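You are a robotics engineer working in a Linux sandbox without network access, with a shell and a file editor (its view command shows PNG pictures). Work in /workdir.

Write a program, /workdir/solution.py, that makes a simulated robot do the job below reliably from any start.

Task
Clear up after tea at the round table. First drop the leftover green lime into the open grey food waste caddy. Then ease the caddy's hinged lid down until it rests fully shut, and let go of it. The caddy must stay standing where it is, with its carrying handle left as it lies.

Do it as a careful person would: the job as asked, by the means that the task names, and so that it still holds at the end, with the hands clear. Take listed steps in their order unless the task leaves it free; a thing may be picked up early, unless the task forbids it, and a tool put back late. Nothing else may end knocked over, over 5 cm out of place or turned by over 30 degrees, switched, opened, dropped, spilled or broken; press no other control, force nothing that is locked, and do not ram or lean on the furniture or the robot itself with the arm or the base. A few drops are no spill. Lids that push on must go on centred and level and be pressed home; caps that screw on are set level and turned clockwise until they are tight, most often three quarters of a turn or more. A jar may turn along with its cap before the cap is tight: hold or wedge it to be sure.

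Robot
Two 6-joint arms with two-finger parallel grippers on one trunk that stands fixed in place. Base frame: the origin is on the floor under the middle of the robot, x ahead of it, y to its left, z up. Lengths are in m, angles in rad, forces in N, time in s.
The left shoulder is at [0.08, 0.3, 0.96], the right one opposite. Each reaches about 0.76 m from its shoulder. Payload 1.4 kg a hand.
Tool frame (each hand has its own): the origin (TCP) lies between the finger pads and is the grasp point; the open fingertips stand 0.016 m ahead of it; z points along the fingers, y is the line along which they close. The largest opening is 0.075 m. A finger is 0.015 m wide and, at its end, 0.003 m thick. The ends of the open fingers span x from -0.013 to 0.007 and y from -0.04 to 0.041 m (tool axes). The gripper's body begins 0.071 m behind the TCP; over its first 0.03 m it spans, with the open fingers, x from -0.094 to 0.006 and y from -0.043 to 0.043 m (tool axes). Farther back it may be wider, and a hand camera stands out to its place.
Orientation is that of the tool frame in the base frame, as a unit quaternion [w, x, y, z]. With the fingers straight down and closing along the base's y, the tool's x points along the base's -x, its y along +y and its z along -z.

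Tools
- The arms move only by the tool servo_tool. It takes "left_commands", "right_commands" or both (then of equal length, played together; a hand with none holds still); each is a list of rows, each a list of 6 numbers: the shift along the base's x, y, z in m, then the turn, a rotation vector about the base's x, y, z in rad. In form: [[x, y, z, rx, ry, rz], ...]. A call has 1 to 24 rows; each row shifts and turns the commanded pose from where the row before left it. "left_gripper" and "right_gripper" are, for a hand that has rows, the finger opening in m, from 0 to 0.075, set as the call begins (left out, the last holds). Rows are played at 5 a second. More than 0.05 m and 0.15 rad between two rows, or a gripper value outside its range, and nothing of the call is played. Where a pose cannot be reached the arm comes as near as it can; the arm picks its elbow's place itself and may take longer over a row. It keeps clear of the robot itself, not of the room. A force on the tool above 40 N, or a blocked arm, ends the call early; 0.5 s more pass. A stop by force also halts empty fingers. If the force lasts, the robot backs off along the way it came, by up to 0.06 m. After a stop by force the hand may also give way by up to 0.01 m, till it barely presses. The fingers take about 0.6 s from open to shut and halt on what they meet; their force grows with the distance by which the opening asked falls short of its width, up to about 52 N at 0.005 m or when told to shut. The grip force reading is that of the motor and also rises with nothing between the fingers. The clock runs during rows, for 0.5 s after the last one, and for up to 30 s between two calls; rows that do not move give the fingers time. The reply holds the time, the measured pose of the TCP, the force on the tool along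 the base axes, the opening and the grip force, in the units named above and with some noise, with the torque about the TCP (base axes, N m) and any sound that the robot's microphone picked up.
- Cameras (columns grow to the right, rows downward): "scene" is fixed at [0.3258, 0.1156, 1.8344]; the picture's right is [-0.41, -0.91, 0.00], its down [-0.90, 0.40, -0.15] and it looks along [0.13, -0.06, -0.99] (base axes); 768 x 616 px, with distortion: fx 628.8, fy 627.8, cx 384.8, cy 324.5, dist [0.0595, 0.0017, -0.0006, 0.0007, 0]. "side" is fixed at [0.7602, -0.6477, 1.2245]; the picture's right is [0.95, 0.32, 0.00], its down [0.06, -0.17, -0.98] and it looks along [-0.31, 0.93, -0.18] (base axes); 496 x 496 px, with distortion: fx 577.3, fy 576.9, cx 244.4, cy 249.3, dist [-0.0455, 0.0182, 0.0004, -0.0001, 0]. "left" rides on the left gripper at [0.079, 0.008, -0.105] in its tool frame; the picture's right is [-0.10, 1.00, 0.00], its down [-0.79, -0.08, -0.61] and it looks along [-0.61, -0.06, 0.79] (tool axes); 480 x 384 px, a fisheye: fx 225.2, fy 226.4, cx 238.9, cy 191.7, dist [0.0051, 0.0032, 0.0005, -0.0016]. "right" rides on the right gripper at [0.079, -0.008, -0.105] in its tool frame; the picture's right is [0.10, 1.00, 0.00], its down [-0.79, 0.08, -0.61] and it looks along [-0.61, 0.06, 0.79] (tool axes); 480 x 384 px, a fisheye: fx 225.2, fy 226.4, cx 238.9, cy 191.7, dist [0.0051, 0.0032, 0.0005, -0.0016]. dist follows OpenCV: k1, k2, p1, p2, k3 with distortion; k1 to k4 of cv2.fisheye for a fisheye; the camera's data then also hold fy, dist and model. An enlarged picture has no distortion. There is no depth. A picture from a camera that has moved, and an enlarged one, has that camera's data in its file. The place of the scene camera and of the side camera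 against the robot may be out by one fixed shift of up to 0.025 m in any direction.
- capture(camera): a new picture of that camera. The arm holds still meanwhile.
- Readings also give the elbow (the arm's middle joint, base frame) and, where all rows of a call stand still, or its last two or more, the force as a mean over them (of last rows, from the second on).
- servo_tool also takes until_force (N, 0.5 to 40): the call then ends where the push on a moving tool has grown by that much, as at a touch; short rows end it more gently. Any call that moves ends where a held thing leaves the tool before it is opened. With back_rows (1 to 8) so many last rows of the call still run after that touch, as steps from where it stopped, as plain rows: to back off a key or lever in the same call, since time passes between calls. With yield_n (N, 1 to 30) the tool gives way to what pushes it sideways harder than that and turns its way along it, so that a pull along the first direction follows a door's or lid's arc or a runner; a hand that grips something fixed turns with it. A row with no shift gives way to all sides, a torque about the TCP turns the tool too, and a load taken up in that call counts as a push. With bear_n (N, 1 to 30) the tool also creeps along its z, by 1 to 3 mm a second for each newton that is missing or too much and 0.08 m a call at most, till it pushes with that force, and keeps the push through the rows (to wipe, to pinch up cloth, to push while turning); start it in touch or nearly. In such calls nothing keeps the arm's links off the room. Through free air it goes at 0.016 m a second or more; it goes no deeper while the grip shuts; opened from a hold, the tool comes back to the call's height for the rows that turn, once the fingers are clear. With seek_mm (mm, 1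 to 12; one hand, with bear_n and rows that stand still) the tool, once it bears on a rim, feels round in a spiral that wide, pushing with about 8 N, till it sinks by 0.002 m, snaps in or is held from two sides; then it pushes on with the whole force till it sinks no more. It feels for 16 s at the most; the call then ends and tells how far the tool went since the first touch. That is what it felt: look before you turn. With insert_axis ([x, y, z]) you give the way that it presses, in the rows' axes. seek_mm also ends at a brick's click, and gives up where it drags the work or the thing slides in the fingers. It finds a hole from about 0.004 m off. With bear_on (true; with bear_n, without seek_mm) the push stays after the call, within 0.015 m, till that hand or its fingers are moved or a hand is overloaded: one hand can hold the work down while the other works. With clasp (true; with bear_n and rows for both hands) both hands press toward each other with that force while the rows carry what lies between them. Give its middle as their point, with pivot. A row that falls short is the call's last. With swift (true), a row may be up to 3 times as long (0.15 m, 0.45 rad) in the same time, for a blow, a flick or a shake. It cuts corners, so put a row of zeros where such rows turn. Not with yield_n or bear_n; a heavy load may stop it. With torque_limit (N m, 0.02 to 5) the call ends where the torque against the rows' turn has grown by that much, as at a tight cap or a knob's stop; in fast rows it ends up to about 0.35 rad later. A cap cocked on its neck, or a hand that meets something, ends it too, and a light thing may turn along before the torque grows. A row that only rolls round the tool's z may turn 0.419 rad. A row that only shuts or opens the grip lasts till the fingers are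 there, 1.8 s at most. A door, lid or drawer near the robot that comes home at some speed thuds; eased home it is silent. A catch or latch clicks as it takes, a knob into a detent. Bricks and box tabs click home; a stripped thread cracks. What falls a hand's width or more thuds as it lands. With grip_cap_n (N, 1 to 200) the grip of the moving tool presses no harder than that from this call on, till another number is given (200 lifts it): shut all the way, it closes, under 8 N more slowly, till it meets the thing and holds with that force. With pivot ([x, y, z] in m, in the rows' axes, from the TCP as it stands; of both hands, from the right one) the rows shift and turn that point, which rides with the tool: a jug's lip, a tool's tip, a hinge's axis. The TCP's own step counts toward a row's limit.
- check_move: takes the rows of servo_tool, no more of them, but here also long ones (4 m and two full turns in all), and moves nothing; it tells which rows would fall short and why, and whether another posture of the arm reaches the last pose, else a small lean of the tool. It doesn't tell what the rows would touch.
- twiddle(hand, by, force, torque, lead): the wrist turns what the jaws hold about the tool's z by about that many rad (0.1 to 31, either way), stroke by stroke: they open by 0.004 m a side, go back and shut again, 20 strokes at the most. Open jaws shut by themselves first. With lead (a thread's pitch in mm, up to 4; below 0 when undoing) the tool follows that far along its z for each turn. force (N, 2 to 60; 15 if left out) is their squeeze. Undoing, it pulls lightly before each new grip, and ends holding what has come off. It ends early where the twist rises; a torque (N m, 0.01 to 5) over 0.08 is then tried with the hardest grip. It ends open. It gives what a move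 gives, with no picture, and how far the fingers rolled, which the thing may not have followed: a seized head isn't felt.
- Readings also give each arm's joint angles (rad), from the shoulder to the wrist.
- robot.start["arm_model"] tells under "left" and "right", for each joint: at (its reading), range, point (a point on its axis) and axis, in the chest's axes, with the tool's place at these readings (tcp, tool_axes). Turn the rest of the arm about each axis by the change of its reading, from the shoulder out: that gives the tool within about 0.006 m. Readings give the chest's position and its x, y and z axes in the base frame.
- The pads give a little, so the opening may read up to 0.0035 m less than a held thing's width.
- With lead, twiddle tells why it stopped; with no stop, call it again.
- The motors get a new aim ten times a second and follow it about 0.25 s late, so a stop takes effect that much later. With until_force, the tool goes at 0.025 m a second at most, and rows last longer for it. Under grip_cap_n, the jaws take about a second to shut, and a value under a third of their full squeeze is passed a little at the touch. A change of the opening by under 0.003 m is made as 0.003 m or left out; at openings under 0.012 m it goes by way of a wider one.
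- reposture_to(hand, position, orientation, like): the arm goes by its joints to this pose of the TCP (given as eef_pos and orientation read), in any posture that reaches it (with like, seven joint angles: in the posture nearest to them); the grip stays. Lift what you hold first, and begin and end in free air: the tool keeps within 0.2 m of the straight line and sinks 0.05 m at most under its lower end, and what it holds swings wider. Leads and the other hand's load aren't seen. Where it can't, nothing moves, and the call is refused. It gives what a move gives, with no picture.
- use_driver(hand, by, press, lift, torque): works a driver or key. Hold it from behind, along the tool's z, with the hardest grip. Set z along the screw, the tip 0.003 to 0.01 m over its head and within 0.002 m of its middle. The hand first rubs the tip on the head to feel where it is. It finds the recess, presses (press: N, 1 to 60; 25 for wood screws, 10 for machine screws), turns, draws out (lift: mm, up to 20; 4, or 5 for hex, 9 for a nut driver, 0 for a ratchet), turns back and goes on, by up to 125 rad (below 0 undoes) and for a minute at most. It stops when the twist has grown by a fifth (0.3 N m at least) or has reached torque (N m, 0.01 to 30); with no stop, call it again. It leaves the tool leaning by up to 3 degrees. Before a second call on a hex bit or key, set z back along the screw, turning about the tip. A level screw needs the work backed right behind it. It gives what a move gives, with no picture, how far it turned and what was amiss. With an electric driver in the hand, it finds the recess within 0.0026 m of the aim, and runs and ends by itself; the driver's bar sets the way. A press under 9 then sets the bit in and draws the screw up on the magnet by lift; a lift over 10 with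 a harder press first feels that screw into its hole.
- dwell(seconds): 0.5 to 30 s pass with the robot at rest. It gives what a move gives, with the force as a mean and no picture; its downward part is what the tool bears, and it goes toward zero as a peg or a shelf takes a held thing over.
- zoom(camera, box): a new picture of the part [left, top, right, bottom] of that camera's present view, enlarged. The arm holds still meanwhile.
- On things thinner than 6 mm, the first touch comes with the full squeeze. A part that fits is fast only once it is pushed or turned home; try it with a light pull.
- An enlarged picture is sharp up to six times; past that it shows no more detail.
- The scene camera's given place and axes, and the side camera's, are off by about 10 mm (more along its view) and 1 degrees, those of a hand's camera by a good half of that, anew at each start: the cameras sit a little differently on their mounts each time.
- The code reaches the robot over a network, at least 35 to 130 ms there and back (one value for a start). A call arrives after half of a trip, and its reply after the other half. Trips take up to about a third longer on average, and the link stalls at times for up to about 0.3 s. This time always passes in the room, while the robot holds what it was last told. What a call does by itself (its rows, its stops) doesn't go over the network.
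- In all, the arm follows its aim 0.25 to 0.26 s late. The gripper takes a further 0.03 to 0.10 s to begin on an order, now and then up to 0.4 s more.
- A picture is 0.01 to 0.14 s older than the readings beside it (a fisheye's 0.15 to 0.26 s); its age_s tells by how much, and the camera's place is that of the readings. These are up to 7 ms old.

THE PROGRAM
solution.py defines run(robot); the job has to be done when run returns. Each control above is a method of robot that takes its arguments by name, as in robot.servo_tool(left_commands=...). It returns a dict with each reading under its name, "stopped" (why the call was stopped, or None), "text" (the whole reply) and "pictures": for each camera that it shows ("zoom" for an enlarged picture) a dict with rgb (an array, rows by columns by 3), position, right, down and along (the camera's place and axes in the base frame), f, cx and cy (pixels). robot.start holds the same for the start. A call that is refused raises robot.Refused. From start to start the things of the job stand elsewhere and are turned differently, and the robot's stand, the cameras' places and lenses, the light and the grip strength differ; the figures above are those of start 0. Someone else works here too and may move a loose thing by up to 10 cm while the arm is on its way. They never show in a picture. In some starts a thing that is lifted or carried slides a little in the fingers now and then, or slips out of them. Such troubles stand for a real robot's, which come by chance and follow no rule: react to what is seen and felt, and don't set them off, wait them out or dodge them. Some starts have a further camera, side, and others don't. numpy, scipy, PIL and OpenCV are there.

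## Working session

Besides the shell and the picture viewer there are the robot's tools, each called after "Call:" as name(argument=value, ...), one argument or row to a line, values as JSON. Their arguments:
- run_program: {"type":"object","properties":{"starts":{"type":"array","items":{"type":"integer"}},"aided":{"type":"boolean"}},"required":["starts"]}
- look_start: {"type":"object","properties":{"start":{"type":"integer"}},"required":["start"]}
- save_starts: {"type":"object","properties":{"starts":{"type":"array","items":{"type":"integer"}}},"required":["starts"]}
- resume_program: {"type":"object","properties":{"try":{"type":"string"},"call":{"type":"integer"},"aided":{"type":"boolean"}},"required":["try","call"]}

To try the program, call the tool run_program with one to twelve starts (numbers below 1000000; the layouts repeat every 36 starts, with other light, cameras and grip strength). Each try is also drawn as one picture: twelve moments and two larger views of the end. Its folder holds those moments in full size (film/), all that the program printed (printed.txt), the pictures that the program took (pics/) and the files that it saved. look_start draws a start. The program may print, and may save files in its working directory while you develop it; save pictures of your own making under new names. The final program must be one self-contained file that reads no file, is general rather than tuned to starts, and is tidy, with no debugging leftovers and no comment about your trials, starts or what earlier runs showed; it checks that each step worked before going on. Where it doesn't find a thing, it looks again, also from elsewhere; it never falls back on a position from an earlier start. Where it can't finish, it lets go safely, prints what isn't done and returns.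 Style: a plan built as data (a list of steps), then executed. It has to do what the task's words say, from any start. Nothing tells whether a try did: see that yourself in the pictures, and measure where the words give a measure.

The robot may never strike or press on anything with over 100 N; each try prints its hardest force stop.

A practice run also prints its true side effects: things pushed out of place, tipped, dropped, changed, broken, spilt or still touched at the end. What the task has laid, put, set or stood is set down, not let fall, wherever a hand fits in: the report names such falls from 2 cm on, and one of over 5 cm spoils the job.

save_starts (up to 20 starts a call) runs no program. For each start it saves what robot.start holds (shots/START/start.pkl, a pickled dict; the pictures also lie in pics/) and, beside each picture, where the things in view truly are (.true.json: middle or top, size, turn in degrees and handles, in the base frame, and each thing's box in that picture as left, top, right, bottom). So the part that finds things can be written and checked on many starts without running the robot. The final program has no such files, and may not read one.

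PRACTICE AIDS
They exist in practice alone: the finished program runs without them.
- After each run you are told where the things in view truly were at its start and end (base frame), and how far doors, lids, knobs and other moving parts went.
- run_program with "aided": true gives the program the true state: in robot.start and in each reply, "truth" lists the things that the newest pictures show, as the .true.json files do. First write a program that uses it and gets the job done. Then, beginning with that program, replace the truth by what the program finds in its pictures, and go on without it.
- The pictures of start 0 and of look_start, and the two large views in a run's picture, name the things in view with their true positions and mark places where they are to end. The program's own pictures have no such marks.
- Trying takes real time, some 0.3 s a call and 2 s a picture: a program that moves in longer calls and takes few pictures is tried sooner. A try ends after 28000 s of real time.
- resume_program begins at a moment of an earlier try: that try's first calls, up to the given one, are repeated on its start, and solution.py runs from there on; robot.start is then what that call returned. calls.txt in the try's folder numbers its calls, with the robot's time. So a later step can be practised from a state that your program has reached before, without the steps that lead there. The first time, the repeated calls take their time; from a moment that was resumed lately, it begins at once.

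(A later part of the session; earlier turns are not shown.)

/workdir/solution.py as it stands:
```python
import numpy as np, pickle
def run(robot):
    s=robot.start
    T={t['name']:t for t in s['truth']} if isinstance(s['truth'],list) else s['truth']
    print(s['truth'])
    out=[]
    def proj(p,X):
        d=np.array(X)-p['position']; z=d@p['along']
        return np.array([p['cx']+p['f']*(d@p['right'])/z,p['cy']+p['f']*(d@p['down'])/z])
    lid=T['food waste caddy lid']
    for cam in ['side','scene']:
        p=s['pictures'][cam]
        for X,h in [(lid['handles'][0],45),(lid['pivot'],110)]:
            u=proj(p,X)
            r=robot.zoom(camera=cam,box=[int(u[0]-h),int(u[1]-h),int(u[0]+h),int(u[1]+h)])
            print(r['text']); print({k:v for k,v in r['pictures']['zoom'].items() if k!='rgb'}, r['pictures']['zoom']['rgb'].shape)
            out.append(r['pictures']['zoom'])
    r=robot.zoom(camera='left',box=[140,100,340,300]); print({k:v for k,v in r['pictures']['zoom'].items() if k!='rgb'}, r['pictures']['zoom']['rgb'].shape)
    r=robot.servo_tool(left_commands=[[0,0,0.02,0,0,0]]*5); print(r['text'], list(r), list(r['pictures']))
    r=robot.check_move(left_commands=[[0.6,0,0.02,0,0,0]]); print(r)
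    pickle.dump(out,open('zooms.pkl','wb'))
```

Call:
run_program(
  starts=[4,0],
  aided=true,
)

```text
start 4: the program ran to its end; ended at 2 s after 7 calls; force stops 0; side effects: none; picture: runs/003_start4/film.png
truly, at the start (base frame, m): lime middle [0.371, -0.02, 0.744], turned -157.0 degrees; food waste caddy middle [0.566, -0.054, 0.819], turned -122.0 degrees; food waste caddy lid middle [0.677, -0.122, 1.004], turned to 108.0 degrees (shut 0.0, open 108.0); food waste caddy handle middle [0.645, -0.103, 0.878], turned to -94.0 degrees (shut -94.0, open 94.0); cornflower teacup middle [0.724, -0.204, 0.754], turned -59.0 degrees
truly, at the end (base frame, m): lime middle [0.371, -0.02, 0.744], turned -157.0 degrees; food waste caddy middle [0.566, -0.054, 0.819], turned -122.0 degrees; food waste caddy lid middle [0.677, -0.122, 1.004], turned to 108.0 degrees (shut 0.0, open 108.0); food waste caddy handle middle [0.645, -0.103, 0.878], turned to -94.0 degrees (shut -94.0, open 94.0); cornflower teacup middle [0.724, -0.204, 0.754], turned -59.0 degrees
truly, parts that move: food waste caddy lid turns from 0 (shut) to 108 (open) degrees: 108 at the start, 108 to 108 on the way, 108 at the end; food waste caddy handle turns from -94 (shut) to 94 (open) degrees: -94 at the start, -94 to -94 on the way, -94 at the end

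clock: 1.9
left_eef_pos: [0.3949, 0.3012, 0.9798]
left_orientation: [-0.007, 0.0, 1.0, -0.004]
left_wrist_force: [-4.2, -0.1, -3.6]
left_ft_torque: [0.0, -0.05, -0.04]
left_opening: 0.0749
left_grip_force: 0.1
left_joint angles: [-0.005, 0.433, 0.0, 1.299, 1.422, 1.564, -0.007]
left_elbow: [0.191, 0.3011, 1.2]
right_eef_pos: [0.3985, -0.2989, 0.8845]
right_orientation: [0.003, -0.003, 1.0, 0.004]
right_wrist_force: [0.2, -0.6, -0.4]
right_ft_torque: [0.0, 0.01, 0.01]
right_opening: 0.0749
right_grip_force: 0.1
right_joint angles: [0.0, 0.466, 0.0, 1.628, 1.04, 1.564, -0.005]
right_elbow: [0.1989, -0.2999, 1.1962]
left joints allow a turn about the tool's z of: [2.094, -2.094]
chest position: [-0.0001, 0.0, 0.9599]
chest axes: [[1.0, 0.0, 0.0], [0.0, 1.0, 0.0], [0.0, 0.0, 1.0]] ['stopped', 'text', 'clock', 'left_eef_pos', 'left_orientation', 'left_wrist_force', 'left_ft_torque', 'left_opening', 'left_grip_force', 'left_joint angles', 'left_elbow', 'right_eef_pos', 'right_orientation', 'right_wrist_force', 'right_ft_torque', 'right_opening', 'right_grip_force', 'right_joint angles', 'right_elbow', "left joints allow a turn about the tool's z of", 'chest position', 'chest axes', 'truth', 'pictures'] []
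{'stopped': None, 'text': 'left hand would fall short: row 1 (row 1: joint 4 at its end (1 is at the shoulder); short by 0.559 m and 0.0 rad; no clear posture reaches the last pose from here)', 'left hand would fall short': 'row 1 (row 1: joint 4 at its end (1 is at the shoulder); short by 0.559 m and 0.0 rad; no clear posture reaches the last pose from here)', 'truth': [{'name': 'lime', 'centre': [0.371, -0.02, 0.744], 'size': [0.052, 0.05, 0.048], 'yaw': -157.0, 'tilt': 26, 'foot_top_z': [0.708, 0.78]}, {'name': 'food waste caddy', 'centre': [0.566, -0.054, 0.819], 'size': [0.216, 0.19, 0.188], 'yaw': -122.0, 'tilt': 0, 'foot_top_z': [0.725, 0.913]}, {'name': 'food waste caddy lid', 'centre': [0.677, -0.122, 1.004], 'handles': [[0.701, -0.137, 1.1]], 'moves': 'turns', 'axis': [0.52, 0.85, 0.0], 'pivot': [0.647, -0.104, 0.914], 'now': 108.0, 'shut_open': [0.0, 108.0]}, {'name': 'food waste caddy handle', 'centre': [0.645, -0.103, 0.878], 'handles': [[0.674, -0.12, 0.876]], 'moves': 'turns', 'axis': [-0.52, -0.85, 0.0], 'pivot': [0.566, -0.054, 0.885], 'now': -94.0, 'shut_open': [-94.0, 94.0]}, {'name': 'cornflower teacup', 'centre': [0.724, -0.204, 0.754], 'size': [0.107, 0.084, 0.059], 'yaw': -59.0, 'tilt': 0, 'foot_top_z': [0.725, 0.784]}], 'pictures': {}}

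start 0: the program ran to its end; ended at 2 s after 7 calls; force stops 0; side effects: none; picture: runs/003_start0/film.png
truly, at the start (base frame, m): lime middle [0.333, 0.153, 0.744], turned 72.0 degrees; food waste caddy middle [0.573, 0.025, 0.819], turned 20.0 degrees; food waste caddy lid middle [0.53, 0.148, 1.004], turned to 108.0 degrees (shut 0.0, open 108.0); food waste caddy handle middle [0.542, 0.113, 0.878], turned to -94.0 degrees (shut -94.0, open 94.0); marigold teacup middle [0.829, 0.275, 0.754], turned -43.0 degrees
truly, at the end (base frame, m): lime middle [0.333, 0.153, 0.744], turned 72.0 degrees; food waste caddy middle [0.573, 0.025, 0.819], turned 20.0 degrees; food waste caddy lid middle [0.53, 0.148, 1.004], turned to 108.0 degrees (shut 0.0, open 108.0); food waste caddy handle middle [0.542, 0.113, 0.878], turned to -94.0 degrees (shut -94.0, open 94.0)
truly, parts that move: food waste caddy lid turns from 0 (shut) to 108 (open) degrees: 108 at the start, 108 to 108 on the way, 108 at the end; food waste caddy handle turns from -94 (shut) to 94 (open) degrees: -94 at the start, -94 to -94 on the way, -94 at the end
), 'down': array([ 0.7809, -0.0888,  0.6184]), 'along': array([ 0.6153, -0.0623, -0.7858]), 'f': 463.1, 'cx': 236.8, 'cy': 217.2, 'age_s': 0.233} (480, 480, 3)
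clock: 2.1
left_eef_pos: [0.3997, 0.3001, 0.979]
left_orientation: [-0.002, 0.005, 1.0, 0.003]
left_wrist_force: [-1.5, -0.5, -2.1]
left_ft_torque: [-0.02, -0.04, 0.04]
left_opening: 0.0751
left_grip_force: 0.1
left_joint angles: [0.003, 0.443, 0.0, 1.286, 1.415, 1.576, -0.007]
left_elbow: [0.1931, 0.299, 1.1989]
right_eef_pos: [0.3991, -0.3027, 0.8841]
right_orientation: [0.004, 0.0, 1.0, -0.003]
right_wrist_force: [0.5, -0.3, -0.5]
right_ft_torque: [-0.02, 0.01, 0.0]
right_opening: 0.0751
right_grip_force: 0.1
right_joint angles: [-0.005, 0.468, 0.0, 1.627, 1.038, 1.576, -0.005]
right_elbow: [0.1991, -0.3009, 1.1961]
left joints allow a turn about the tool's z of: [2.094, -2.094]
chest position: [0.0, -0.0001, 0.96]
chest axes: [[1.0, 0.0, 0.0], [0.0, 1.0, 0.0], [0.0, 0.0, 1.0]] ['stopped', 'text', 'clock', 'left_eef_pos', 'left_orientation', 'left_wrist_force', 'left_ft_torque', 'left_opening', 'left_grip_force', 'left_joint angles', 'left_elbow', 'right_eef_pos', 'right_orientation', 'right_wrist_force', 'right_ft_torque', 'right_opening', 'right_grip_force', 'right_joint angles', 'right_elbow', "left joints allow a turn about the tool's z of", 'chest position', 'chest axes', 'truth', 'pictures'] []
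{'stopped': None, 'text': 'left hand would fall short: row 1 (row 1: joint 4 at its end (1 is at the shoulder); short by 0.555 m and 0.0 rad; no clear posture reaches the last pose from here)', 'left hand would fall short': 'row 1 (row 1: joint 4 at its end (1 is at the shoulder); short by 0.555 m and 0.0 rad; no clear posture reaches the last pose from here)', 'truth': [{'name': 'lime', 'centre': [0.333, 0.153, 0.744], 'size': [0.052, 0.05, 0.048], 'yaw': 72.0, 'tilt': 34, 'foot_top_z': [0.707, 0.78]}, {'name': 'food waste caddy', 'centre': [0.573, 0.025, 0.819], 'size': [0.216, 0.19, 0.188], 'yaw': 20.0, 'tilt': 0, 'foot_top_z': [0.725, 0.913]}, {'name': 'food waste caddy lid', 'centre': [0.53, 0.148, 1.004], 'handles': [[0.52, 0.175, 1.1]], 'moves': 'turns', 'axis': [-0.94, -0.34, 0.0], 'pivot': [0.542, 0.114, 0.914], 'now': 108.0, 'shut_open': [0.0, 108.0]}, {'name': 'food waste caddy handle', 'centre': [0.542, 0.113, 0.878], 'handles': [[0.531, 0.144, 0.876]], 'moves': 'turns', 'axis': [0.94, 0.34, 0.0], 'pivot': [0.573, 0.025, 0.885], 'now': -94.0, 'shut_open': [-94.0, 94.0]}], 'pictures': {}}
```

```bash
cd /workdir; ls -R runs | head -70; cat runs/003_start4/calls.txt; cut -c1-600 runs/003_start4/printed.txt | head -20; python3 - <<'E'
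import cv2,glob,numpy as np
ims=[cv2.resize(cv2.imread(f),(496,496)) for s in (4,0) for f in sorted(glob.glob(f'runs/003_start{s}/pics/*zoom*.png'))[:4]]
cv2.imwrite('dev/a.png',np.vstack([np.hstack(ims[:4]),np.hstack(ims[4:])]))
E
```

```text
runs:
003_start0
003_start4

runs/003_start0:
calls.txt
film
film.png
pics
printed.txt
solution.py
zooms.pkl

runs/003_start0/film:
00_0s.png
01_0s.png
02_0s.png
03_0s.png
04_0s.png
05_0s.png
06_2s.png
07_2s.png
08_2s.png
09_2s.png
10_2s.png
11_2s.png

runs/003_start0/pics:
000_left.json
000_left.png
000_right.json
000_right.png
000_scene.json
000_scene.png
000_side.json
000_side.png
001_zoom.json
001_zoom.png
002_zoom.json
002_zoom.png
003_zoom.json
003_zoom.png
004_zoom.json
004_zoom.png
005_zoom.json
005_zoom.png

runs/003_start4:
calls.txt
film
film.png
pics
printed.txt
solution.py
zooms.pkl

runs/003_start4/film:
00_0s.png
01_0s.png
02_0s.png
03_0s.png
04_0s.png
05_0s.png
06_2s.png
07_2s.png
08_2s.png
09_2s.png
10_2s.png
11_2s.png

1 0.1 s zoom
2 0.1 s zoom
3 0.2 s zoom
4 0.2 s zoom
5 0.3 s zoom
6 1.9 s servo_tool
7 1.9 s check_move
[{'name': 'lime', 'centre': [0.371, -0.02, 0.744], 'size': [0.052, 0.05, 0.048], 'yaw': -157.0, 'tilt': 26, 'foot_top_z': [0.708, 0.78]}, {'name': 'food waste caddy', 'centre': [0.566, -0.054, 0.819], 'size': [0.216, 0.19, 0.188], 'yaw': -122.0, 'tilt': 0, 'foot_top_z': [0.725, 0.913]}, {'name': 'food waste caddy lid', 'centre': [0.677, -0.122, 1.004], 'handles': [[0.701, -0.137, 1.1]], 'moves': 'turns', 'axis': [0.52, 0.85, 0.0], 'pivot': [0.647, -0.104, 0.914], 'now': 108.0, 'shut_open': [0.0, 108.0]}, {'name': 'food waste caddy handle', 'centre': [0.645, -0.103, 0.878], 'handles': [[0.674, 
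5.42 times; it has an f, cx and cy of its own
{'position': array([0.9193, 0.5785, 1.3171]), 'right': array([-0.7998,  0.6003,  0.    ]), 'down': array([ 0.1855,  0.2472, -0.9511]), 'along': array([-0.5709, -0.7606, -0.309 ]), 'f': 2755.8, 'cx': 1210.7, 'cy': 293.8, 'age_s': 0.066} (496, 496, 3)
2.22 times; it has an f, cx and cy of its own
{'position': array([0.9193, 0.5785, 1.3171]), 'right': array([-0.7998,  0.6003,  0.    ]), 'down': array([ 0.1855,  0.2472, -0.9511]), 'along': array([-0.5709, -0.7606, -0.309 ]), 'f': 1128.1, 'cx': 523.5, 'cy': 14.1, 'age_s': 0.049} (496, 496, 3)
6.89 times; it has an f, cx and cy of its own
{'position': array([0.3078, 0.0055, 1.8646]), 'right': array([-0.0746, -0.9972,  0.    ]), 'down': array([-0.9735,  0.0729, -0.2168]), 'along': array([ 0.2162, -0.0162, -0.9762]), 'f': 3741.6, 'cx': -117.5, 'cy': 1324.7, 'age_s': 0.095} (614, 768, 3)
2.81 times; it has an f, cx and cy of its own
{'position': array([0.3078, 0.0055, 1.8646]), 'right': array([-0.0746, -0.9972,  0.    ]), 'down': array([-0.9735,  0.0729, -0.2168]), 'along': array([ 0.2162, -0.0162, -0.9762]), 'f': 1523.1, 'cx': 258.2, 'cy': 506.2, 'age_s': 0.088} (614, 768, 3)
{'position': array([0.3194, 0.3094, 0.9904]), 'right': array([ 0.0974,  0.9952, -0.0065]), 'down': array([ 0.7865, -0.073 ,  0.6133]), 'along': array([ 0.61  , -0.0649, -0.7898]), 'f': 463.1, 'cx': 236.8, 'cy': 217.2, 'age_s': 0.197} (480, 480, 3)
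clock: 1.9
left_eef_pos: [0.3949, 0.3012, 0.9798]
left_orientation: [-0.007, 0.0, 1.0, -0.004]
left_wrist_force: [-4.2, -0.1, -3.6]
left_ft_torque: [0.0, -0.05, -0.04]
left_opening: 0.0749
left_grip_force: 0.1
left_joint angles: [-0.005, 0.433, 0.0, 1.299, 1.422, 1.564, -0.007]
left_elbow: [0.191, 0.3011, 1.2]
right_eef_pos: [0.3985, -0.2989, 0.8845]
```

View /workdir/dev/a.png

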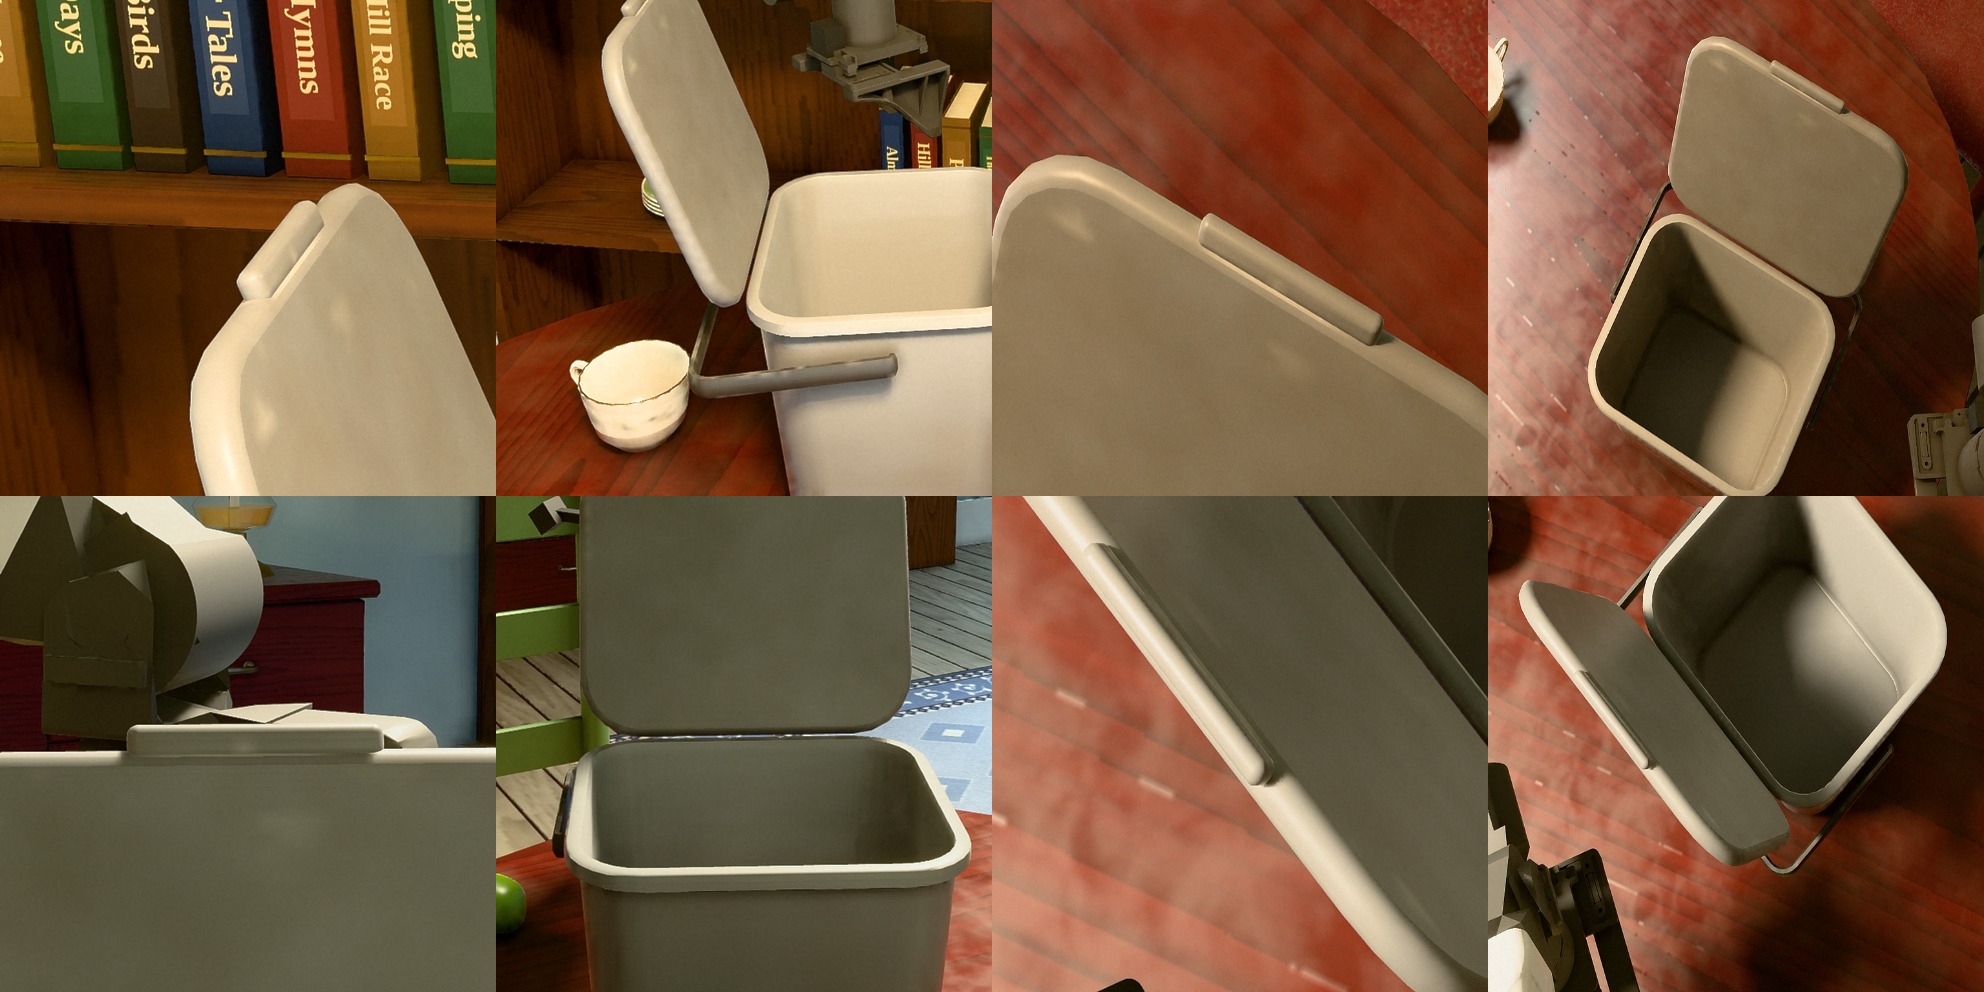

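```bash
cd /workdir; cat > dev/base.py <<'E'
import numpy as np, pickle
from scipy.spatial.transform import Rotation as Rot
np.set_printoptions(precision=4,suppress=True,linewidth=160)
def unit(v):
    v=np.asarray(v,float); return v/np.linalg.norm(v)
def rot(v): return Rot.from_rotvec(v).as_matrix()
def rotvec(R): return Rot.from_matrix(R).as_rotvec()
def pose(r,h):
    q=r[h+'_orientation']; return np.array(r[h+'_eef_pos']),Rot.from_quat([q[1],q[2],q[3],q[0]]).as_matrix()
def frame(z,y):
    z=unit(z); y=unit(y-z*(np.dot(y,z))); return np.column_stack([np.cross(y,z),y,z])
def truth(r): return {t['name']:t for t in r.get('truth',[])}
E
cat > dev/e1.py <<'E'
def run(robot):
    s=robot.start; T=truth(s)
    lid=T['food waste caddy lid']; piv=np.array(lid['pivot']); ax=unit(lid['axis'])
    front=np.cross([0,0,1.],ax); up=np.array([0,0,1.])
    if np.dot(front,np.array(T['food waste caddy']['centre'])-piv)<0: front=-front
    h='left'
    cmd=list(pose(s,h)); last=[s]
    def go(p,R,step=0.03,**kw):
        dp=p-cmd[0]; dr=rotvec(R@cmd[1].T)
        n=max(1,int(np.ceil(max(np.linalg.norm(dp)/step,np.linalg.norm(dr)/0.12))))
        rows=[list(map(float,np.r_[dp,dr]/n))]*n
        while rows:
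            r=robot.servo_tool(**{h+'_commands':rows[:24]},**kw); rows=rows[24:]
        cmd[0],cmd[1]=p,R
        P,Q=pose(r,h)
        print('err',(P-p)*1000,np.degrees(rotvec(Q@R.T)),'F',r[h+'_wrist_force'],r['stopped'],'lid',truth(r).get('food waste caddy lid',{}).get('now'),[k for k in r if 'sound' in k or 'heard' in k],r.get('sound'))
        last[0]=r
        return r
    def at(a,rad,off):
        a=np.radians(a); return piv+rad*(np.cos(a)*front+np.sin(a)*up)+off*(-np.sin(a)*front+np.cos(a)*up)
    R=frame([1,0,-0.3],np.array([0,1,0.]))
    go(cmd[0]+[-0.05,0.03,0.08],cmd[1],left_gripper=0.0)
    go(np.array([0.38,0.33,1.08]),R)
    for i in range(3): go(cmd[0],R)
    go(at(108,0.16,0.06)+0.03*ax,R)
    robot.capture(camera='side')
    for a in list(range(108,60,-6))+[50,40]:
        r=go(at(a,0.16,0.02)+0.03*ax,R,step=0.008)
        r=robot.capture(camera='scene'); print(a,truth(r).get('food waste caddy lid',{}).get('now'),truth(r)['food waste caddy']['centre'])
    print(last[0]['text'])
    go(cmd[0]+[0,0,0.05],R)
E
cat dev/base.py dev/e1.py > solution.py
```

```text
(no output)
```

Call:
run_program(
  starts=[0],
  aided=true,
)

```text
start 0: the program ran to its end; ended at 24 s after 28 calls; force stops 0; side effects: none; picture: runs/004_start0/film.png
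truly, at the start (base frame, m): lime middle [0.333, 0.153, 0.744], turned 72.0 degrees; food waste caddy middle [0.573, 0.025, 0.819], turned 20.0 degrees; food waste caddy lid middle [0.53, 0.148, 1.004], turned to 108.0 degrees (shut 0.0, open 108.0); food waste caddy handle middle [0.542, 0.113, 0.878], turned to -94.0 degrees (shut -94.0, open 94.0); marigold teacup middle [0.829, 0.275, 0.754], turned -43.0 degrees
truly, at the end (base frame, m): lime middle [0.333, 0.153, 0.744], turned 72.0 degrees; food waste caddy middle [0.573, 0.025, 0.819], turned 20.0 degrees; food waste caddy lid middle [0.574, 0.024, 0.925], turned to 2.5 degrees (shut 0.0, open 108.0); food waste caddy handle middle [0.542, 0.113, 0.878], turned to -94.0 degrees (shut -94.0, open 94.0); cornflower teacup middle [0.809, -0.056, 0.754], turned -59.0 degrees
truly, parts that move: food waste caddy lid turns from 0 (shut) to 108 (open) degrees: 108 at the start, 2.5 to 108 on the way, 2.5 at the end; food waste caddy handle turns from -94 (shut) to 94 (open) degrees: -94 at the start, -94 to -94 on the way, -94 at the end
3655  0.2942 -0.2993] F [2.6, -1.1, 1.5] None lid 108.0 [] None
err [ 0.  -0.1  0.3] [ 0.3655  0.2942 -0.2993] F [0.9, -0.2, 1.9] None lid 108.0 [] None
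err [0.  0.  0.2] [ 0.3655  0.2942 -0.2993] F [1.5, -0.2, 2.3] None lid 108.0 [] None
err [-3.5621 -0.1517 -4.128 ] [ 0.5024  0.5466 -0.4833] F [-4.8, 3.5, -1.4] None lid 108.0 [] None
err [-1.4017  0.7223  1.1113] [ 0.1816 -0.2786 -0.4361] F [-5.2, 3.8, -3.3] None lid 102.0 [] None
108 102.0 [0.573, 0.025, 0.819]
err [-1.3197  0.8251  0.1546] [ 0.1817 -0.1868 -0.4363] F [-2.7, 3.1, -1.4] None lid 97.1 [] None
102 97.1 [0.573, 0.025, 0.819]
err [-1.1346  0.3722  0.6671] [ 0.1816 -0.2786 -0.4361] F [-3.8, 3.0, -2.5] None lid 91.8 [] None
96 91.8 [0.573, 0.025, 0.819]
err [-0.686   1.2966  1.5   ] [ 0.1816 -0.2786 -0.4361] F [-3.3, 3.5, -3.2] None lid 87.0 [] None
90 87.0 [0.573, 0.025, 0.819]
err [-1.2119  1.527   1.5859] [ 0.0897 -0.2786 -0.5044] F [-4.0, 2.6, -1.7] None lid 72.1 [] None
84 63.6 [0.573, 0.025, 0.819]
err [-0.8496  1.19    2.0382] [ 0.0213 -0.2786 -0.4125] F [-3.1, 3.8, -1.6] None lid 2.5 [] None
78 2.5 [0.573, 0.025, 0.819]
err [-0.4362  0.4118  2.7506] [ 0.0897 -0.2786 -0.5044] F [-3.5, 2.7, -1.9] None lid 2.5 [] None
72 2.5 [0.573, 0.025, 0.819]
err [-0.2094  1.2202  2.898 ] [ 0.0897 -0.2786 -0.5044] F [-1.7, 2.0, -1.3] None lid 2.5 [] None
66 2.5 [0.573, 0.025, 0.819]
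err [-1.8592  2.2106  1.8771] [ 0.342   0.1339 -0.4597] F [-1.1, 3.5, 0.1] None lid 2.5 [] None
50 2.5 [0.573, 0.025, 0.819]
err [-1.2055  3.074   1.1331] [ 0.5945  0.3863 -0.415 ] F [-7.6, 6.7, -2.8] None lid 2.5 [] None
40 2.5 [0.573, 0.025, 0.819]
clock: 22.9
left_eef_pos: [0.5499, 0.0037, 1.0333]
left_orientation: [0.594, 0.006, 0.804, 0.002]
left_wrist_force: [-7.6, 6.7, -2.8]
left_ft_torque: [0.06, 0.06, -0.02]
left_opening: 0.0
left_grip_force: 36.9
left_joint angles: [0.71, 0.459, 0.0, 1.531, -0.037, 2.239, 0.234]
left_elbow: [0.1641, 0.2111, 1.197]
right_eef_pos: [0.3991, -0.3026, 0.8841]
right_orientation: [0.004, 0.0, 1.0, -0.003]
right_wrist_force: [-0.7, -0.6, -0.5]
right_ft_torque: [-0.01, 0.01, 0.04]
right_opening: 0.0751
right_grip_force: 0.0
right_joint angles: [-0.005, 0.468, 0.0, 1.627, 1.038, 1.576, -0.005]
right_elbow: [0.1991, -0.3009, 1.1961]
left joints allow a turn about the tool's z of: [2.269, -1.745]
chest position: [0.0, -0.0001, 0.96]
chest axes: [[1.0, 0.0, 0.0], [0.0, 1.0, 0.0], [0.0, 0.0, 1.0]]
err [ 0.7945  0.774  -6.1669] [ 0.8232  0.5466 -0.5304] F [-1.3, 1.9, -2.7] None lid 2.5 [] None
```

View /workdir/runs/004_start0/film.png

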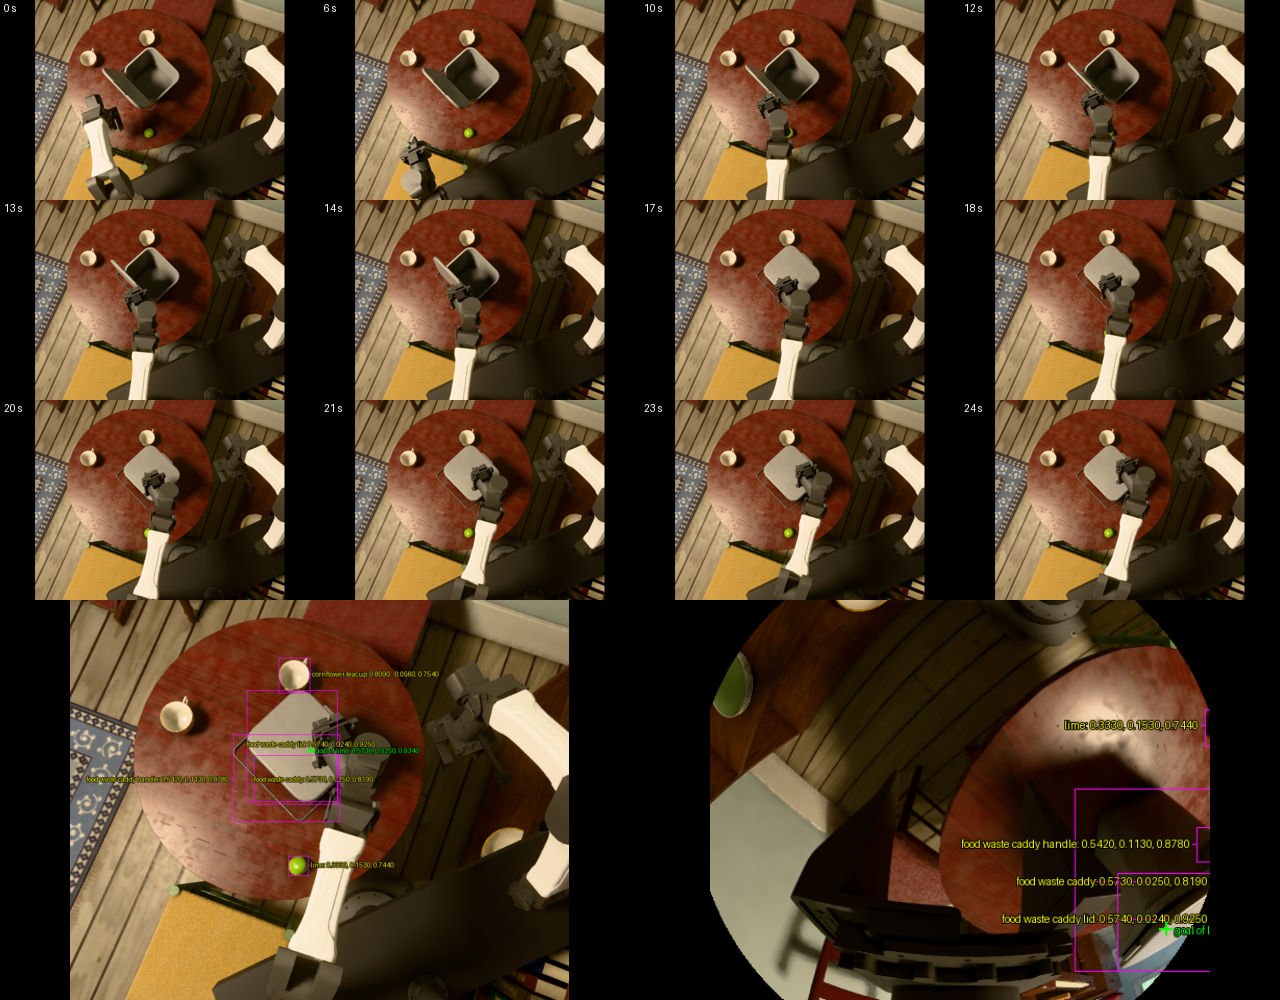

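```bash
cd /workdir; cat runs/004_start0/calls.txt; head -8 runs/004_start0/printed.txt; ls runs/004_start0/pics
```

```text
1 1.4 s servo_tool
2 4.2 s servo_tool
3 5.0 s servo_tool
4 5.8 s servo_tool
5 6.6 s servo_tool
6 8.4 s servo_tool
7 8.5 s capture
8 10.3 s servo_tool
9 10.4 s capture
10 11.6 s servo_tool
11 11.7 s capture
12 12.9 s servo_tool
13 13.0 s capture
14 14.2 s servo_tool
15 14.3 s capture
16 15.5 s servo_tool
17 15.6 s capture
18 16.8 s servo_tool
19 16.9 s capture
20 18.1 s servo_tool
21 18.2 s capture
22 19.4 s servo_tool
23 19.5 s capture
24 21.4 s servo_tool
25 21.4 s capture
26 22.9 s servo_tool
27 22.9 s capture
28 23.9 s servo_tool
err [ 2.1 -0.7 -5.2] [0.1164 0.5721 0.1168] F [2.8, -1.1, -0.2] None lid 108.0 [] None
err [ 0.  -0.1  0.4] [ 0.3655  0.2942 -0.2993] F [2.4, -0.7, 2.5] None lid 108.0 [] None
err [ 0.  -0.1  0.3] [ 0.3655  0.2942 -0.2993] F [2.6, -1.1, 1.5] None lid 108.0 [] None
err [ 0.  -0.1  0.3] [ 0.3655  0.2942 -0.2993] F [0.9, -0.2, 1.9] None lid 108.0 [] None
err [0.  0.  0.2] [ 0.3655  0.2942 -0.2993] F [1.5, -0.2, 2.3] None lid 108.0 [] None
err [-3.5621 -0.1517 -4.128 ] [ 0.5024  0.5466 -0.4833] F [-4.8, 3.5, -1.4] None lid 108.0 [] None
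err [-1.4017  0.7223  1.1113] [ 0.1816 -0.2786 -0.4361] F [-5.2, 3.8, -3.3] None lid 102.0 [] None
108 102.0 [0.573, 0.025, 0.819]
000_left.json
000_left.png
000_right.json
000_right.png
000_scene.json
000_scene.png
000_side.json
000_side.png
008_side.json
008_side.png
010_scene.json
010_scene.png
012_scene.json
012_scene.png
014_scene.json
014_scene.png
016_scene.json
016_scene.png
018_scene.json
018_scene.png
020_scene.json
020_scene.png
022_scene.json
022_scene.png
024_scene.json
024_scene.png
026_scene.json
026_scene.png
028_scene.json
028_scene.png
```

```bash
cd /workdir; cat >> dev/base.py <<'E'
class Arm:
    def __init__(s,robot,h,r):
        s.robot=robot; s.h=h; s.cmd=list(pose(r,h)); s.r=r
    def go(s,p,R=None,step=0.03,tag='',**kw):
        h=s.h; R=s.cmd[1] if R is None else R; p=np.array(p,float)
        dp=p-s.cmd[0]; dr=rotvec(R@s.cmd[1].T)
        n=max(1,int(np.ceil(max(np.linalg.norm(dp)/step,np.linalg.norm(dr)/0.12))))
        rows=[list(map(float,np.r_[dp,dr]/n))]*n
        if 'grip' in kw: kw[h+'_gripper']=kw.pop('grip')
        while rows:
            r=s.robot.servo_tool(**{h+'_commands':rows[:24]},**kw); rows=rows[24:]
        s.cmd=[p,R]; s.r=r
        P,Q=pose(r,h)
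        T=truth(r)
        extra={k:v for k,v in r.items() if not k.startswith(('left','right','chest')) and k not in('text','truth','pictures','clock','stopped')}
        print(tag,'P',P,'err',((P-p)*1000).round(1),np.degrees(rotvec(Q@R.T)).round(1),'F',r[h+'_wrist_force'],'op',r[h+'_opening'],r['stopped'],'lid',T.get('food waste caddy lid',{}).get('now'),T.get('food waste caddy',{}).get('centre'),extra)
        return r
def lidframe(T):
    lid=T['food waste caddy lid']; c=np.array(T['food waste caddy']['centre']); yaw=np.radians(T['food waste caddy']['yaw'])
    front=np.array([np.sin(yaw),-np.cos(yaw),0]); ax=-np.array([np.cos(yaw),np.sin(yaw),0])
    return np.array(lid['pivot']),ax,front
up=np.array([0,0,1.])
E
cat > dev/e2.py <<'E'
def run(robot):
    s=robot.capture(camera='scene'); T=truth(s); piv,ax,front=lidframe(T)
    A=Arm(robot,'left',robot.start)
    robot.zoom(camera='side',box=[170,330,400,496])
    R=frame([0.5,-0.4,-1],np.array([0.6,0.8,0.]))
    p=piv+0.15*front
    A.go(p+up*0.07,R)
    for z in np.arange(0.046,0.005,-0.003):
        r=A.go(p+up*z,tag=f'{z:.3f}')
    robot.zoom(camera='side',box=[170,330,400,496])
    A.go(p+up*0.07,R)
    print(A.r['text'])
    robot.zoom(camera='side',box=[170,330,400,496])
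E
cat dev/base.py dev/e2.py > solution.py
```

```text
(no output)
```

Call:
resume_program(
  try="004_start0",
  call=28,
  aided=true,
)

```text
start 0: the program ran to its end; ended at 39 s after 20 calls; force stops 0; side effects: none; picture: runs/005_start0/film.png
truly, at the start (base frame, m): lime middle [0.333, 0.153, 0.744], turned 72.0 degrees; food waste caddy middle [0.573, 0.025, 0.819], turned 20.0 degrees; food waste caddy lid middle [0.53, 0.148, 1.004], turned to 108.0 degrees (shut 0.0, open 108.0); food waste caddy handle middle [0.542, 0.113, 0.878], turned to -94.0 degrees (shut -94.0, open 94.0); marigold teacup middle [0.829, 0.275, 0.754], turned -43.0 degrees
truly, at the end (base frame, m): lime middle [0.333, 0.153, 0.744], turned 72.0 degrees; food waste caddy middle [0.574, 0.025, 0.819], turned 20.0 degrees; food waste caddy lid middle [0.574, 0.024, 0.925], turned to 2.5 degrees (shut 0.0, open 108.0); food waste caddy handle middle [0.542, 0.113, 0.878], turned to -94.0 degrees (shut -94.0, open 94.0); cornflower teacup middle [0.809, -0.056, 0.754], turned -59.0 degrees
truly, parts that move: food waste caddy lid turns from 0 (shut) to 108 (open) degrees: 108 at the start, 2 to 108 on the way, 2.5 at the end; food waste caddy handle turns from -94 (shut) to 94 (open) degrees: -94 at the start, -94 to -94 on the way, -94 at the end
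0.819] {}
0.037 P [ 0.5783 -0.019   0.9811] err [-15.    8.   29.1] [ -3.9 -13.   12.9] F [5.4, -5.5, 2.4] op 0.0 None lid 2.5 [0.574, 0.025, 0.819] {}
0.034 P [ 0.5784 -0.019   0.9759] err [-14.9   8.   26.9] [ -3.7 -12.9  12.9] F [8.8, -6.1, 3.2] op 0.0 None lid 2.5 [0.574, 0.025, 0.819] {}
0.031 P [ 0.5781 -0.0189  0.9743] err [-15.2   8.1  28.3] [ -3.9 -12.9  12.9] F [2.1, -1.6, 0.4] op 0.0 None lid 2.5 [0.574, 0.025, 0.819] {}
0.028 P [ 0.5773 -0.0187  0.9706] err [-16.    8.3  27.6] [ -3.8 -12.9  13. ] F [-2.5, 0.9, -1.3] op 0.0 None lid 2.5 [0.574, 0.025, 0.819] {}
0.025 P [ 0.5779 -0.0189  0.9683] err [-15.4   8.1  28.3] [ -3.8 -13.   13. ] F [6.7, -4.3, 1.0] op 0.0 None lid 2.5 [0.574, 0.025, 0.819] {}
0.022 P [ 0.5782 -0.0194  0.966 ] err [-15.1   7.6  29. ] [ -3.9 -13.   12.9] F [13.3, -9.5, 3.8] op 0.0 None lid 2.5 [0.574, 0.025, 0.819] {}
0.019 P [ 0.5778 -0.0192  0.964 ] err [-15.5   7.8  30. ] [ -4.  -13.2  12.9] F [8.0, -6.2, 2.4] op 0.0 None lid 2.5 [0.574, 0.025, 0.819] {}
0.016 P [ 0.5787 -0.0196  0.9644] err [-14.6   7.4  33.4] [ -4.1 -13.3  13.1] F [6.2, -4.8, 2.5] op 0.0 None lid 2.5 [0.574, 0.025, 0.819] {}
0.013 P [ 0.5786 -0.0201  0.9637] err [-14.7   6.9  35.7] [ -4.4 -13.6  12.9] F [12.4, -8.6, 3.1] op 0.0 None lid 2.3 [0.574, 0.025, 0.819] {}
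0.010 P [ 0.5792 -0.02    0.9624] err [-14.1   7.   37.4] [ -4.5 -13.8  13. ] F [5.4, -3.3, 3.8] op 0.0 None lid 2.0 [0.574, 0.025, 0.819] {}
0.007 P [ 0.5797 -0.0202  0.9623] err [-13.6   6.8  40.3] [ -4.7 -14.   13. ] F [7.4, -5.4, 4.1] op 0.0 None lid 2.0 [0.574, 0.025, 0.819] {}
 P [ 0.5784 -0.0187  1.0308] err [-14.9   8.3  45.8] [ -5.3 -14.7  12.9] F [-5.7, 3.3, -2.8] op 0.0 None lid 2.5 [0.574, 0.025, 0.819] {}
clock: 38.4
left_eef_pos: [0.5784, -0.0187, 1.0308]
left_orientation: [0.401, 0.199, 0.892, -0.068]
left_wrist_force: [-5.7, 3.3, -2.8]
left_ft_torque: [-0.07, -0.09, 0.01]
left_opening: 0.0
left_grip_force: 37.2
left_joint angles: [0.585, 0.962, 0.0, 0.38, 0.97, 1.717, 0.082]
left_elbow: [0.257, 0.1692, 1.111]
right_eef_pos: [0.3991, -0.3026, 0.8841]
right_orientation: [0.004, 0.0, 1.0, -0.003]
right_wrist_force: [-0.1, -0.7, 0.2]
right_ft_torque: [0.02, 0.03, 0.0]
right_opening: 0.0751
right_grip_force: 0.0
right_joint angles: [-0.005, 0.468, 0.0, 1.627, 1.038, 1.576, -0.005]
right_elbow: [0.1991, -0.3009, 1.1961]
left joints allow a turn about the tool's z of: [0.0, -0.349]
chest position: [0.0, -0.0001, 0.96]
chest axes: [[1.0, 0.0, 0.0], [0.0, 1.0, 0.0], [0.0, 0.0, 1.0]]
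```

```bash
cd /workdir; cat > dev/e2.py <<'E'
def run(robot):
    s=robot.capture(camera='scene'); T=truth(s); piv,ax,front=lidframe(T)
    A=Arm(robot,'left',robot.start)
    R=frame([0.8,-0.55,-0.8],np.array([0.55,0.8,0.]))
    p=piv+0.15*front+0.02*ax
    A.go(p+up*0.07,R)
    for z in np.arange(0.046,-0.025,-0.004):
        r=A.go(p+up*z,tag=f'{z:.3f}')
        if r['stopped']: break
    robot.zoom(camera='side',box=[170,330,400,496])
    A.go(p+up*0.07,R)
    robot.zoom(camera='side',box=[170,330,400,496])
E
cat dev/base.py dev/e2.py > solution.py; ls runs/005_start0/pics
```

```text
034_scene.json
034_scene.png
035_zoom.json
035_zoom.png
053_zoom.json
053_zoom.png
055_zoom.json
055_zoom.png
```

Call:
resume_program(
  try="004_start0",
  call=28,
  aided=true,
)

```text
start 0: the program ran to its end; ended at 42 s after 23 calls; force stops 0; side effects: none; picture: runs/006_start0/film.png
truly, at the start (base frame, m): lime middle [0.333, 0.153, 0.744], turned 72.0 degrees; food waste caddy middle [0.573, 0.025, 0.819], turned 20.0 degrees; food waste caddy lid middle [0.53, 0.148, 1.004], turned to 108.0 degrees (shut 0.0, open 108.0); food waste caddy handle middle [0.542, 0.113, 0.878], turned to -94.0 degrees (shut -94.0, open 94.0); marigold teacup middle [0.829, 0.275, 0.754], turned -43.0 degrees
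truly, at the end (base frame, m): lime middle [0.333, 0.153, 0.744], turned 72.0 degrees; food waste caddy middle [0.573, 0.024, 0.819], turned 19.0 degrees; food waste caddy lid middle [0.573, 0.024, 0.92], turned to -0.0 degrees (shut 0.0, open 108.0); food waste caddy handle middle [0.542, 0.113, 0.878], turned to -94.0 degrees (shut -94.0, open 94.0); cornflower teacup middle [0.809, -0.056, 0.754], turned -59.0 degrees
truly, parts that move: food waste caddy lid turns from 0 (shut) to 108 (open) degrees: 108 at the start, -0 to 108 on the way, -0 at the end; food waste caddy handle turns from -94 (shut) to 94 (open) degrees: -94 at the start, -94 to -94 on the way, -94 at the end

0.042 P [ 0.5737 -0.0357  0.9705] err [-0.8 -1.9 13.5] [-1.2 -0.6  1.2] F [1.9, -1.2, 3.3] op 0.0 None lid 2.5 [0.573, 0.025, 0.819] {}
0.038 P [ 0.5736 -0.0351  0.9659] err [-0.9 -1.3 12.9] [-1.  -0.4  1.1] F [2.1, -1.7, 2.0] op 0.0 None lid 2.5 [0.573, 0.025, 0.819] {}
0.034 P [ 0.5758 -0.0363  0.9656] err [ 1.3 -2.5 16.6] [-1.4 -1.1  1.3] F [5.1, -4.2, 2.9] op 0.0 None lid 2.3 [0.573, 0.025, 0.819] {}
0.030 P [ 0.5786 -0.0376  0.9647] err [ 4.1 -3.8 19.7] [-2.  -1.9  1.2] F [5.5, -4.0, 3.2] op 0.0 None lid 2.2 [0.573, 0.025, 0.819] {}
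0.026 P [ 0.5816 -0.0395  0.9642] err [ 7.1 -5.7 23.2] [-2.5 -2.7  1.2] F [1.8, -1.4, 2.5] op 0.0 None lid 2.0 [0.573, 0.025, 0.819] {}
0.022 P [ 0.5828 -0.0407  0.964 ] err [ 8.3 -6.9 27. ] [-2.9 -3.3  1.2] F [4.5, -3.5, 3.5] op 0.0 None lid 1.9 [0.573, 0.025, 0.819] {}
0.018 P [ 0.5848 -0.0417  0.9634] err [10.3 -7.9 30.4] [-3.4 -3.8  1.1] F [5.2, -3.1, 3.2] op 0.0 None lid 1.8 [0.573, 0.025, 0.819] {}
0.014 P [ 0.5865 -0.0429  0.9634] err [12.  -9.1 34.4] [-3.7 -4.4  1.2] F [5.1, -4.6, 3.6] op 0.0 None lid 1.6 [0.573, 0.025, 0.819] {}
0.010 P [ 0.5863 -0.0428  0.9584] err [11.8 -9.  33.4] [-3.8 -4.6  1.3] F [5.3, -4.7, 4.1] op 0.0 None lid -0.0 [0.573, 0.025, 0.819] {'heard': 'click'}
0.006 P [ 0.5867 -0.0432  0.958 ] err [12.2 -9.4 37. ] [-3.8 -4.8  1. ] F [-4.2, 1.9, 2.3] op 0.0 None lid -0.0 [0.573, 0.025, 0.819] {}
0.002 P [ 0.5884 -0.044   0.9579] err [ 13.9 -10.2  40.9] [-4.1 -5.4  1.1] F [3.8, -3.6, 4.9] op 0.0 None lid -0.0 [0.573, 0.025, 0.819] {}
-0.002 P [ 0.5894 -0.0442  0.9578] err [ 14.9 -10.4  44.8] [-4.3 -5.7  1. ] F [3.3, -1.6, 4.4] op 0.0 None lid -0.0 [0.573, 0.025, 0.819] {}
-0.006 P [ 0.5911 -0.0453  0.9576] err [ 16.6 -11.5  48.6] [-4.8 -6.4  1. ] F [2.8, -2.6, 4.6] op 0.0 None lid -0.0 [0.573, 0.025, 0.819] {}
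-0.010 P [ 0.5923 -0.0463  0.9573] err [ 17.8 -12.5  52.3] [-5.1 -6.8  1.1] F [4.0, -2.9, 5.2] op 0.0 None lid -0.0 [0.573, 0.025, 0.819] {}
-0.014 P [ 0.5924 -0.0467  0.9572] err [ 17.9 -12.9  56.2] [-5.2 -7.1  1.1] F [6.1, -4.5, 7.7] op 0.0 None lid -0.0 [0.573, 0.025, 0.819] {}
-0.018 P [ 0.5927 -0.0467  0.9566] err [ 18.2 -12.9  59.6] [-5.2 -7.1  1.1] F [3.3, -3.4, 9.5] op 0.0 None lid -0.0 [0.573, 0.025, 0.819] {}
-0.022 P [ 0.5926 -0.0468  0.9563] err [ 18.1 -13.   63.3] [-5.3 -7.3  1.1] F [2.3, -1.9, 10.4] op 0.0 None lid -0.0 [0.573, 0.025, 0.819] {}
 P [ 0.5736 -0.0323  0.9974] err [-0.9  1.5 12.4] [-1.1 -0.7  0.9] F [-10.8, 7.6, -3.4] op 0.0 None lid -0.0 [0.573, 0.024, 0.819] {}
```

```bash
cd /workdir; python3 - <<'E'
import cv2,glob,numpy as np
fs=['runs/005_start0/pics/035_zoom.png']+sorted(glob.glob('runs/006_start0/pics/*zoom.png'))+['runs/004_start0/pics/008_side.png']
ims=[cv2.imread(f) for f in fs]; ims=[cv2.resize(i,(int(i.shape[1]*450/i.shape[0]),450)) for i in ims]
cv2.imwrite('dev/a.png',np.hstack(ims))
E
```

```text
(no output)
```

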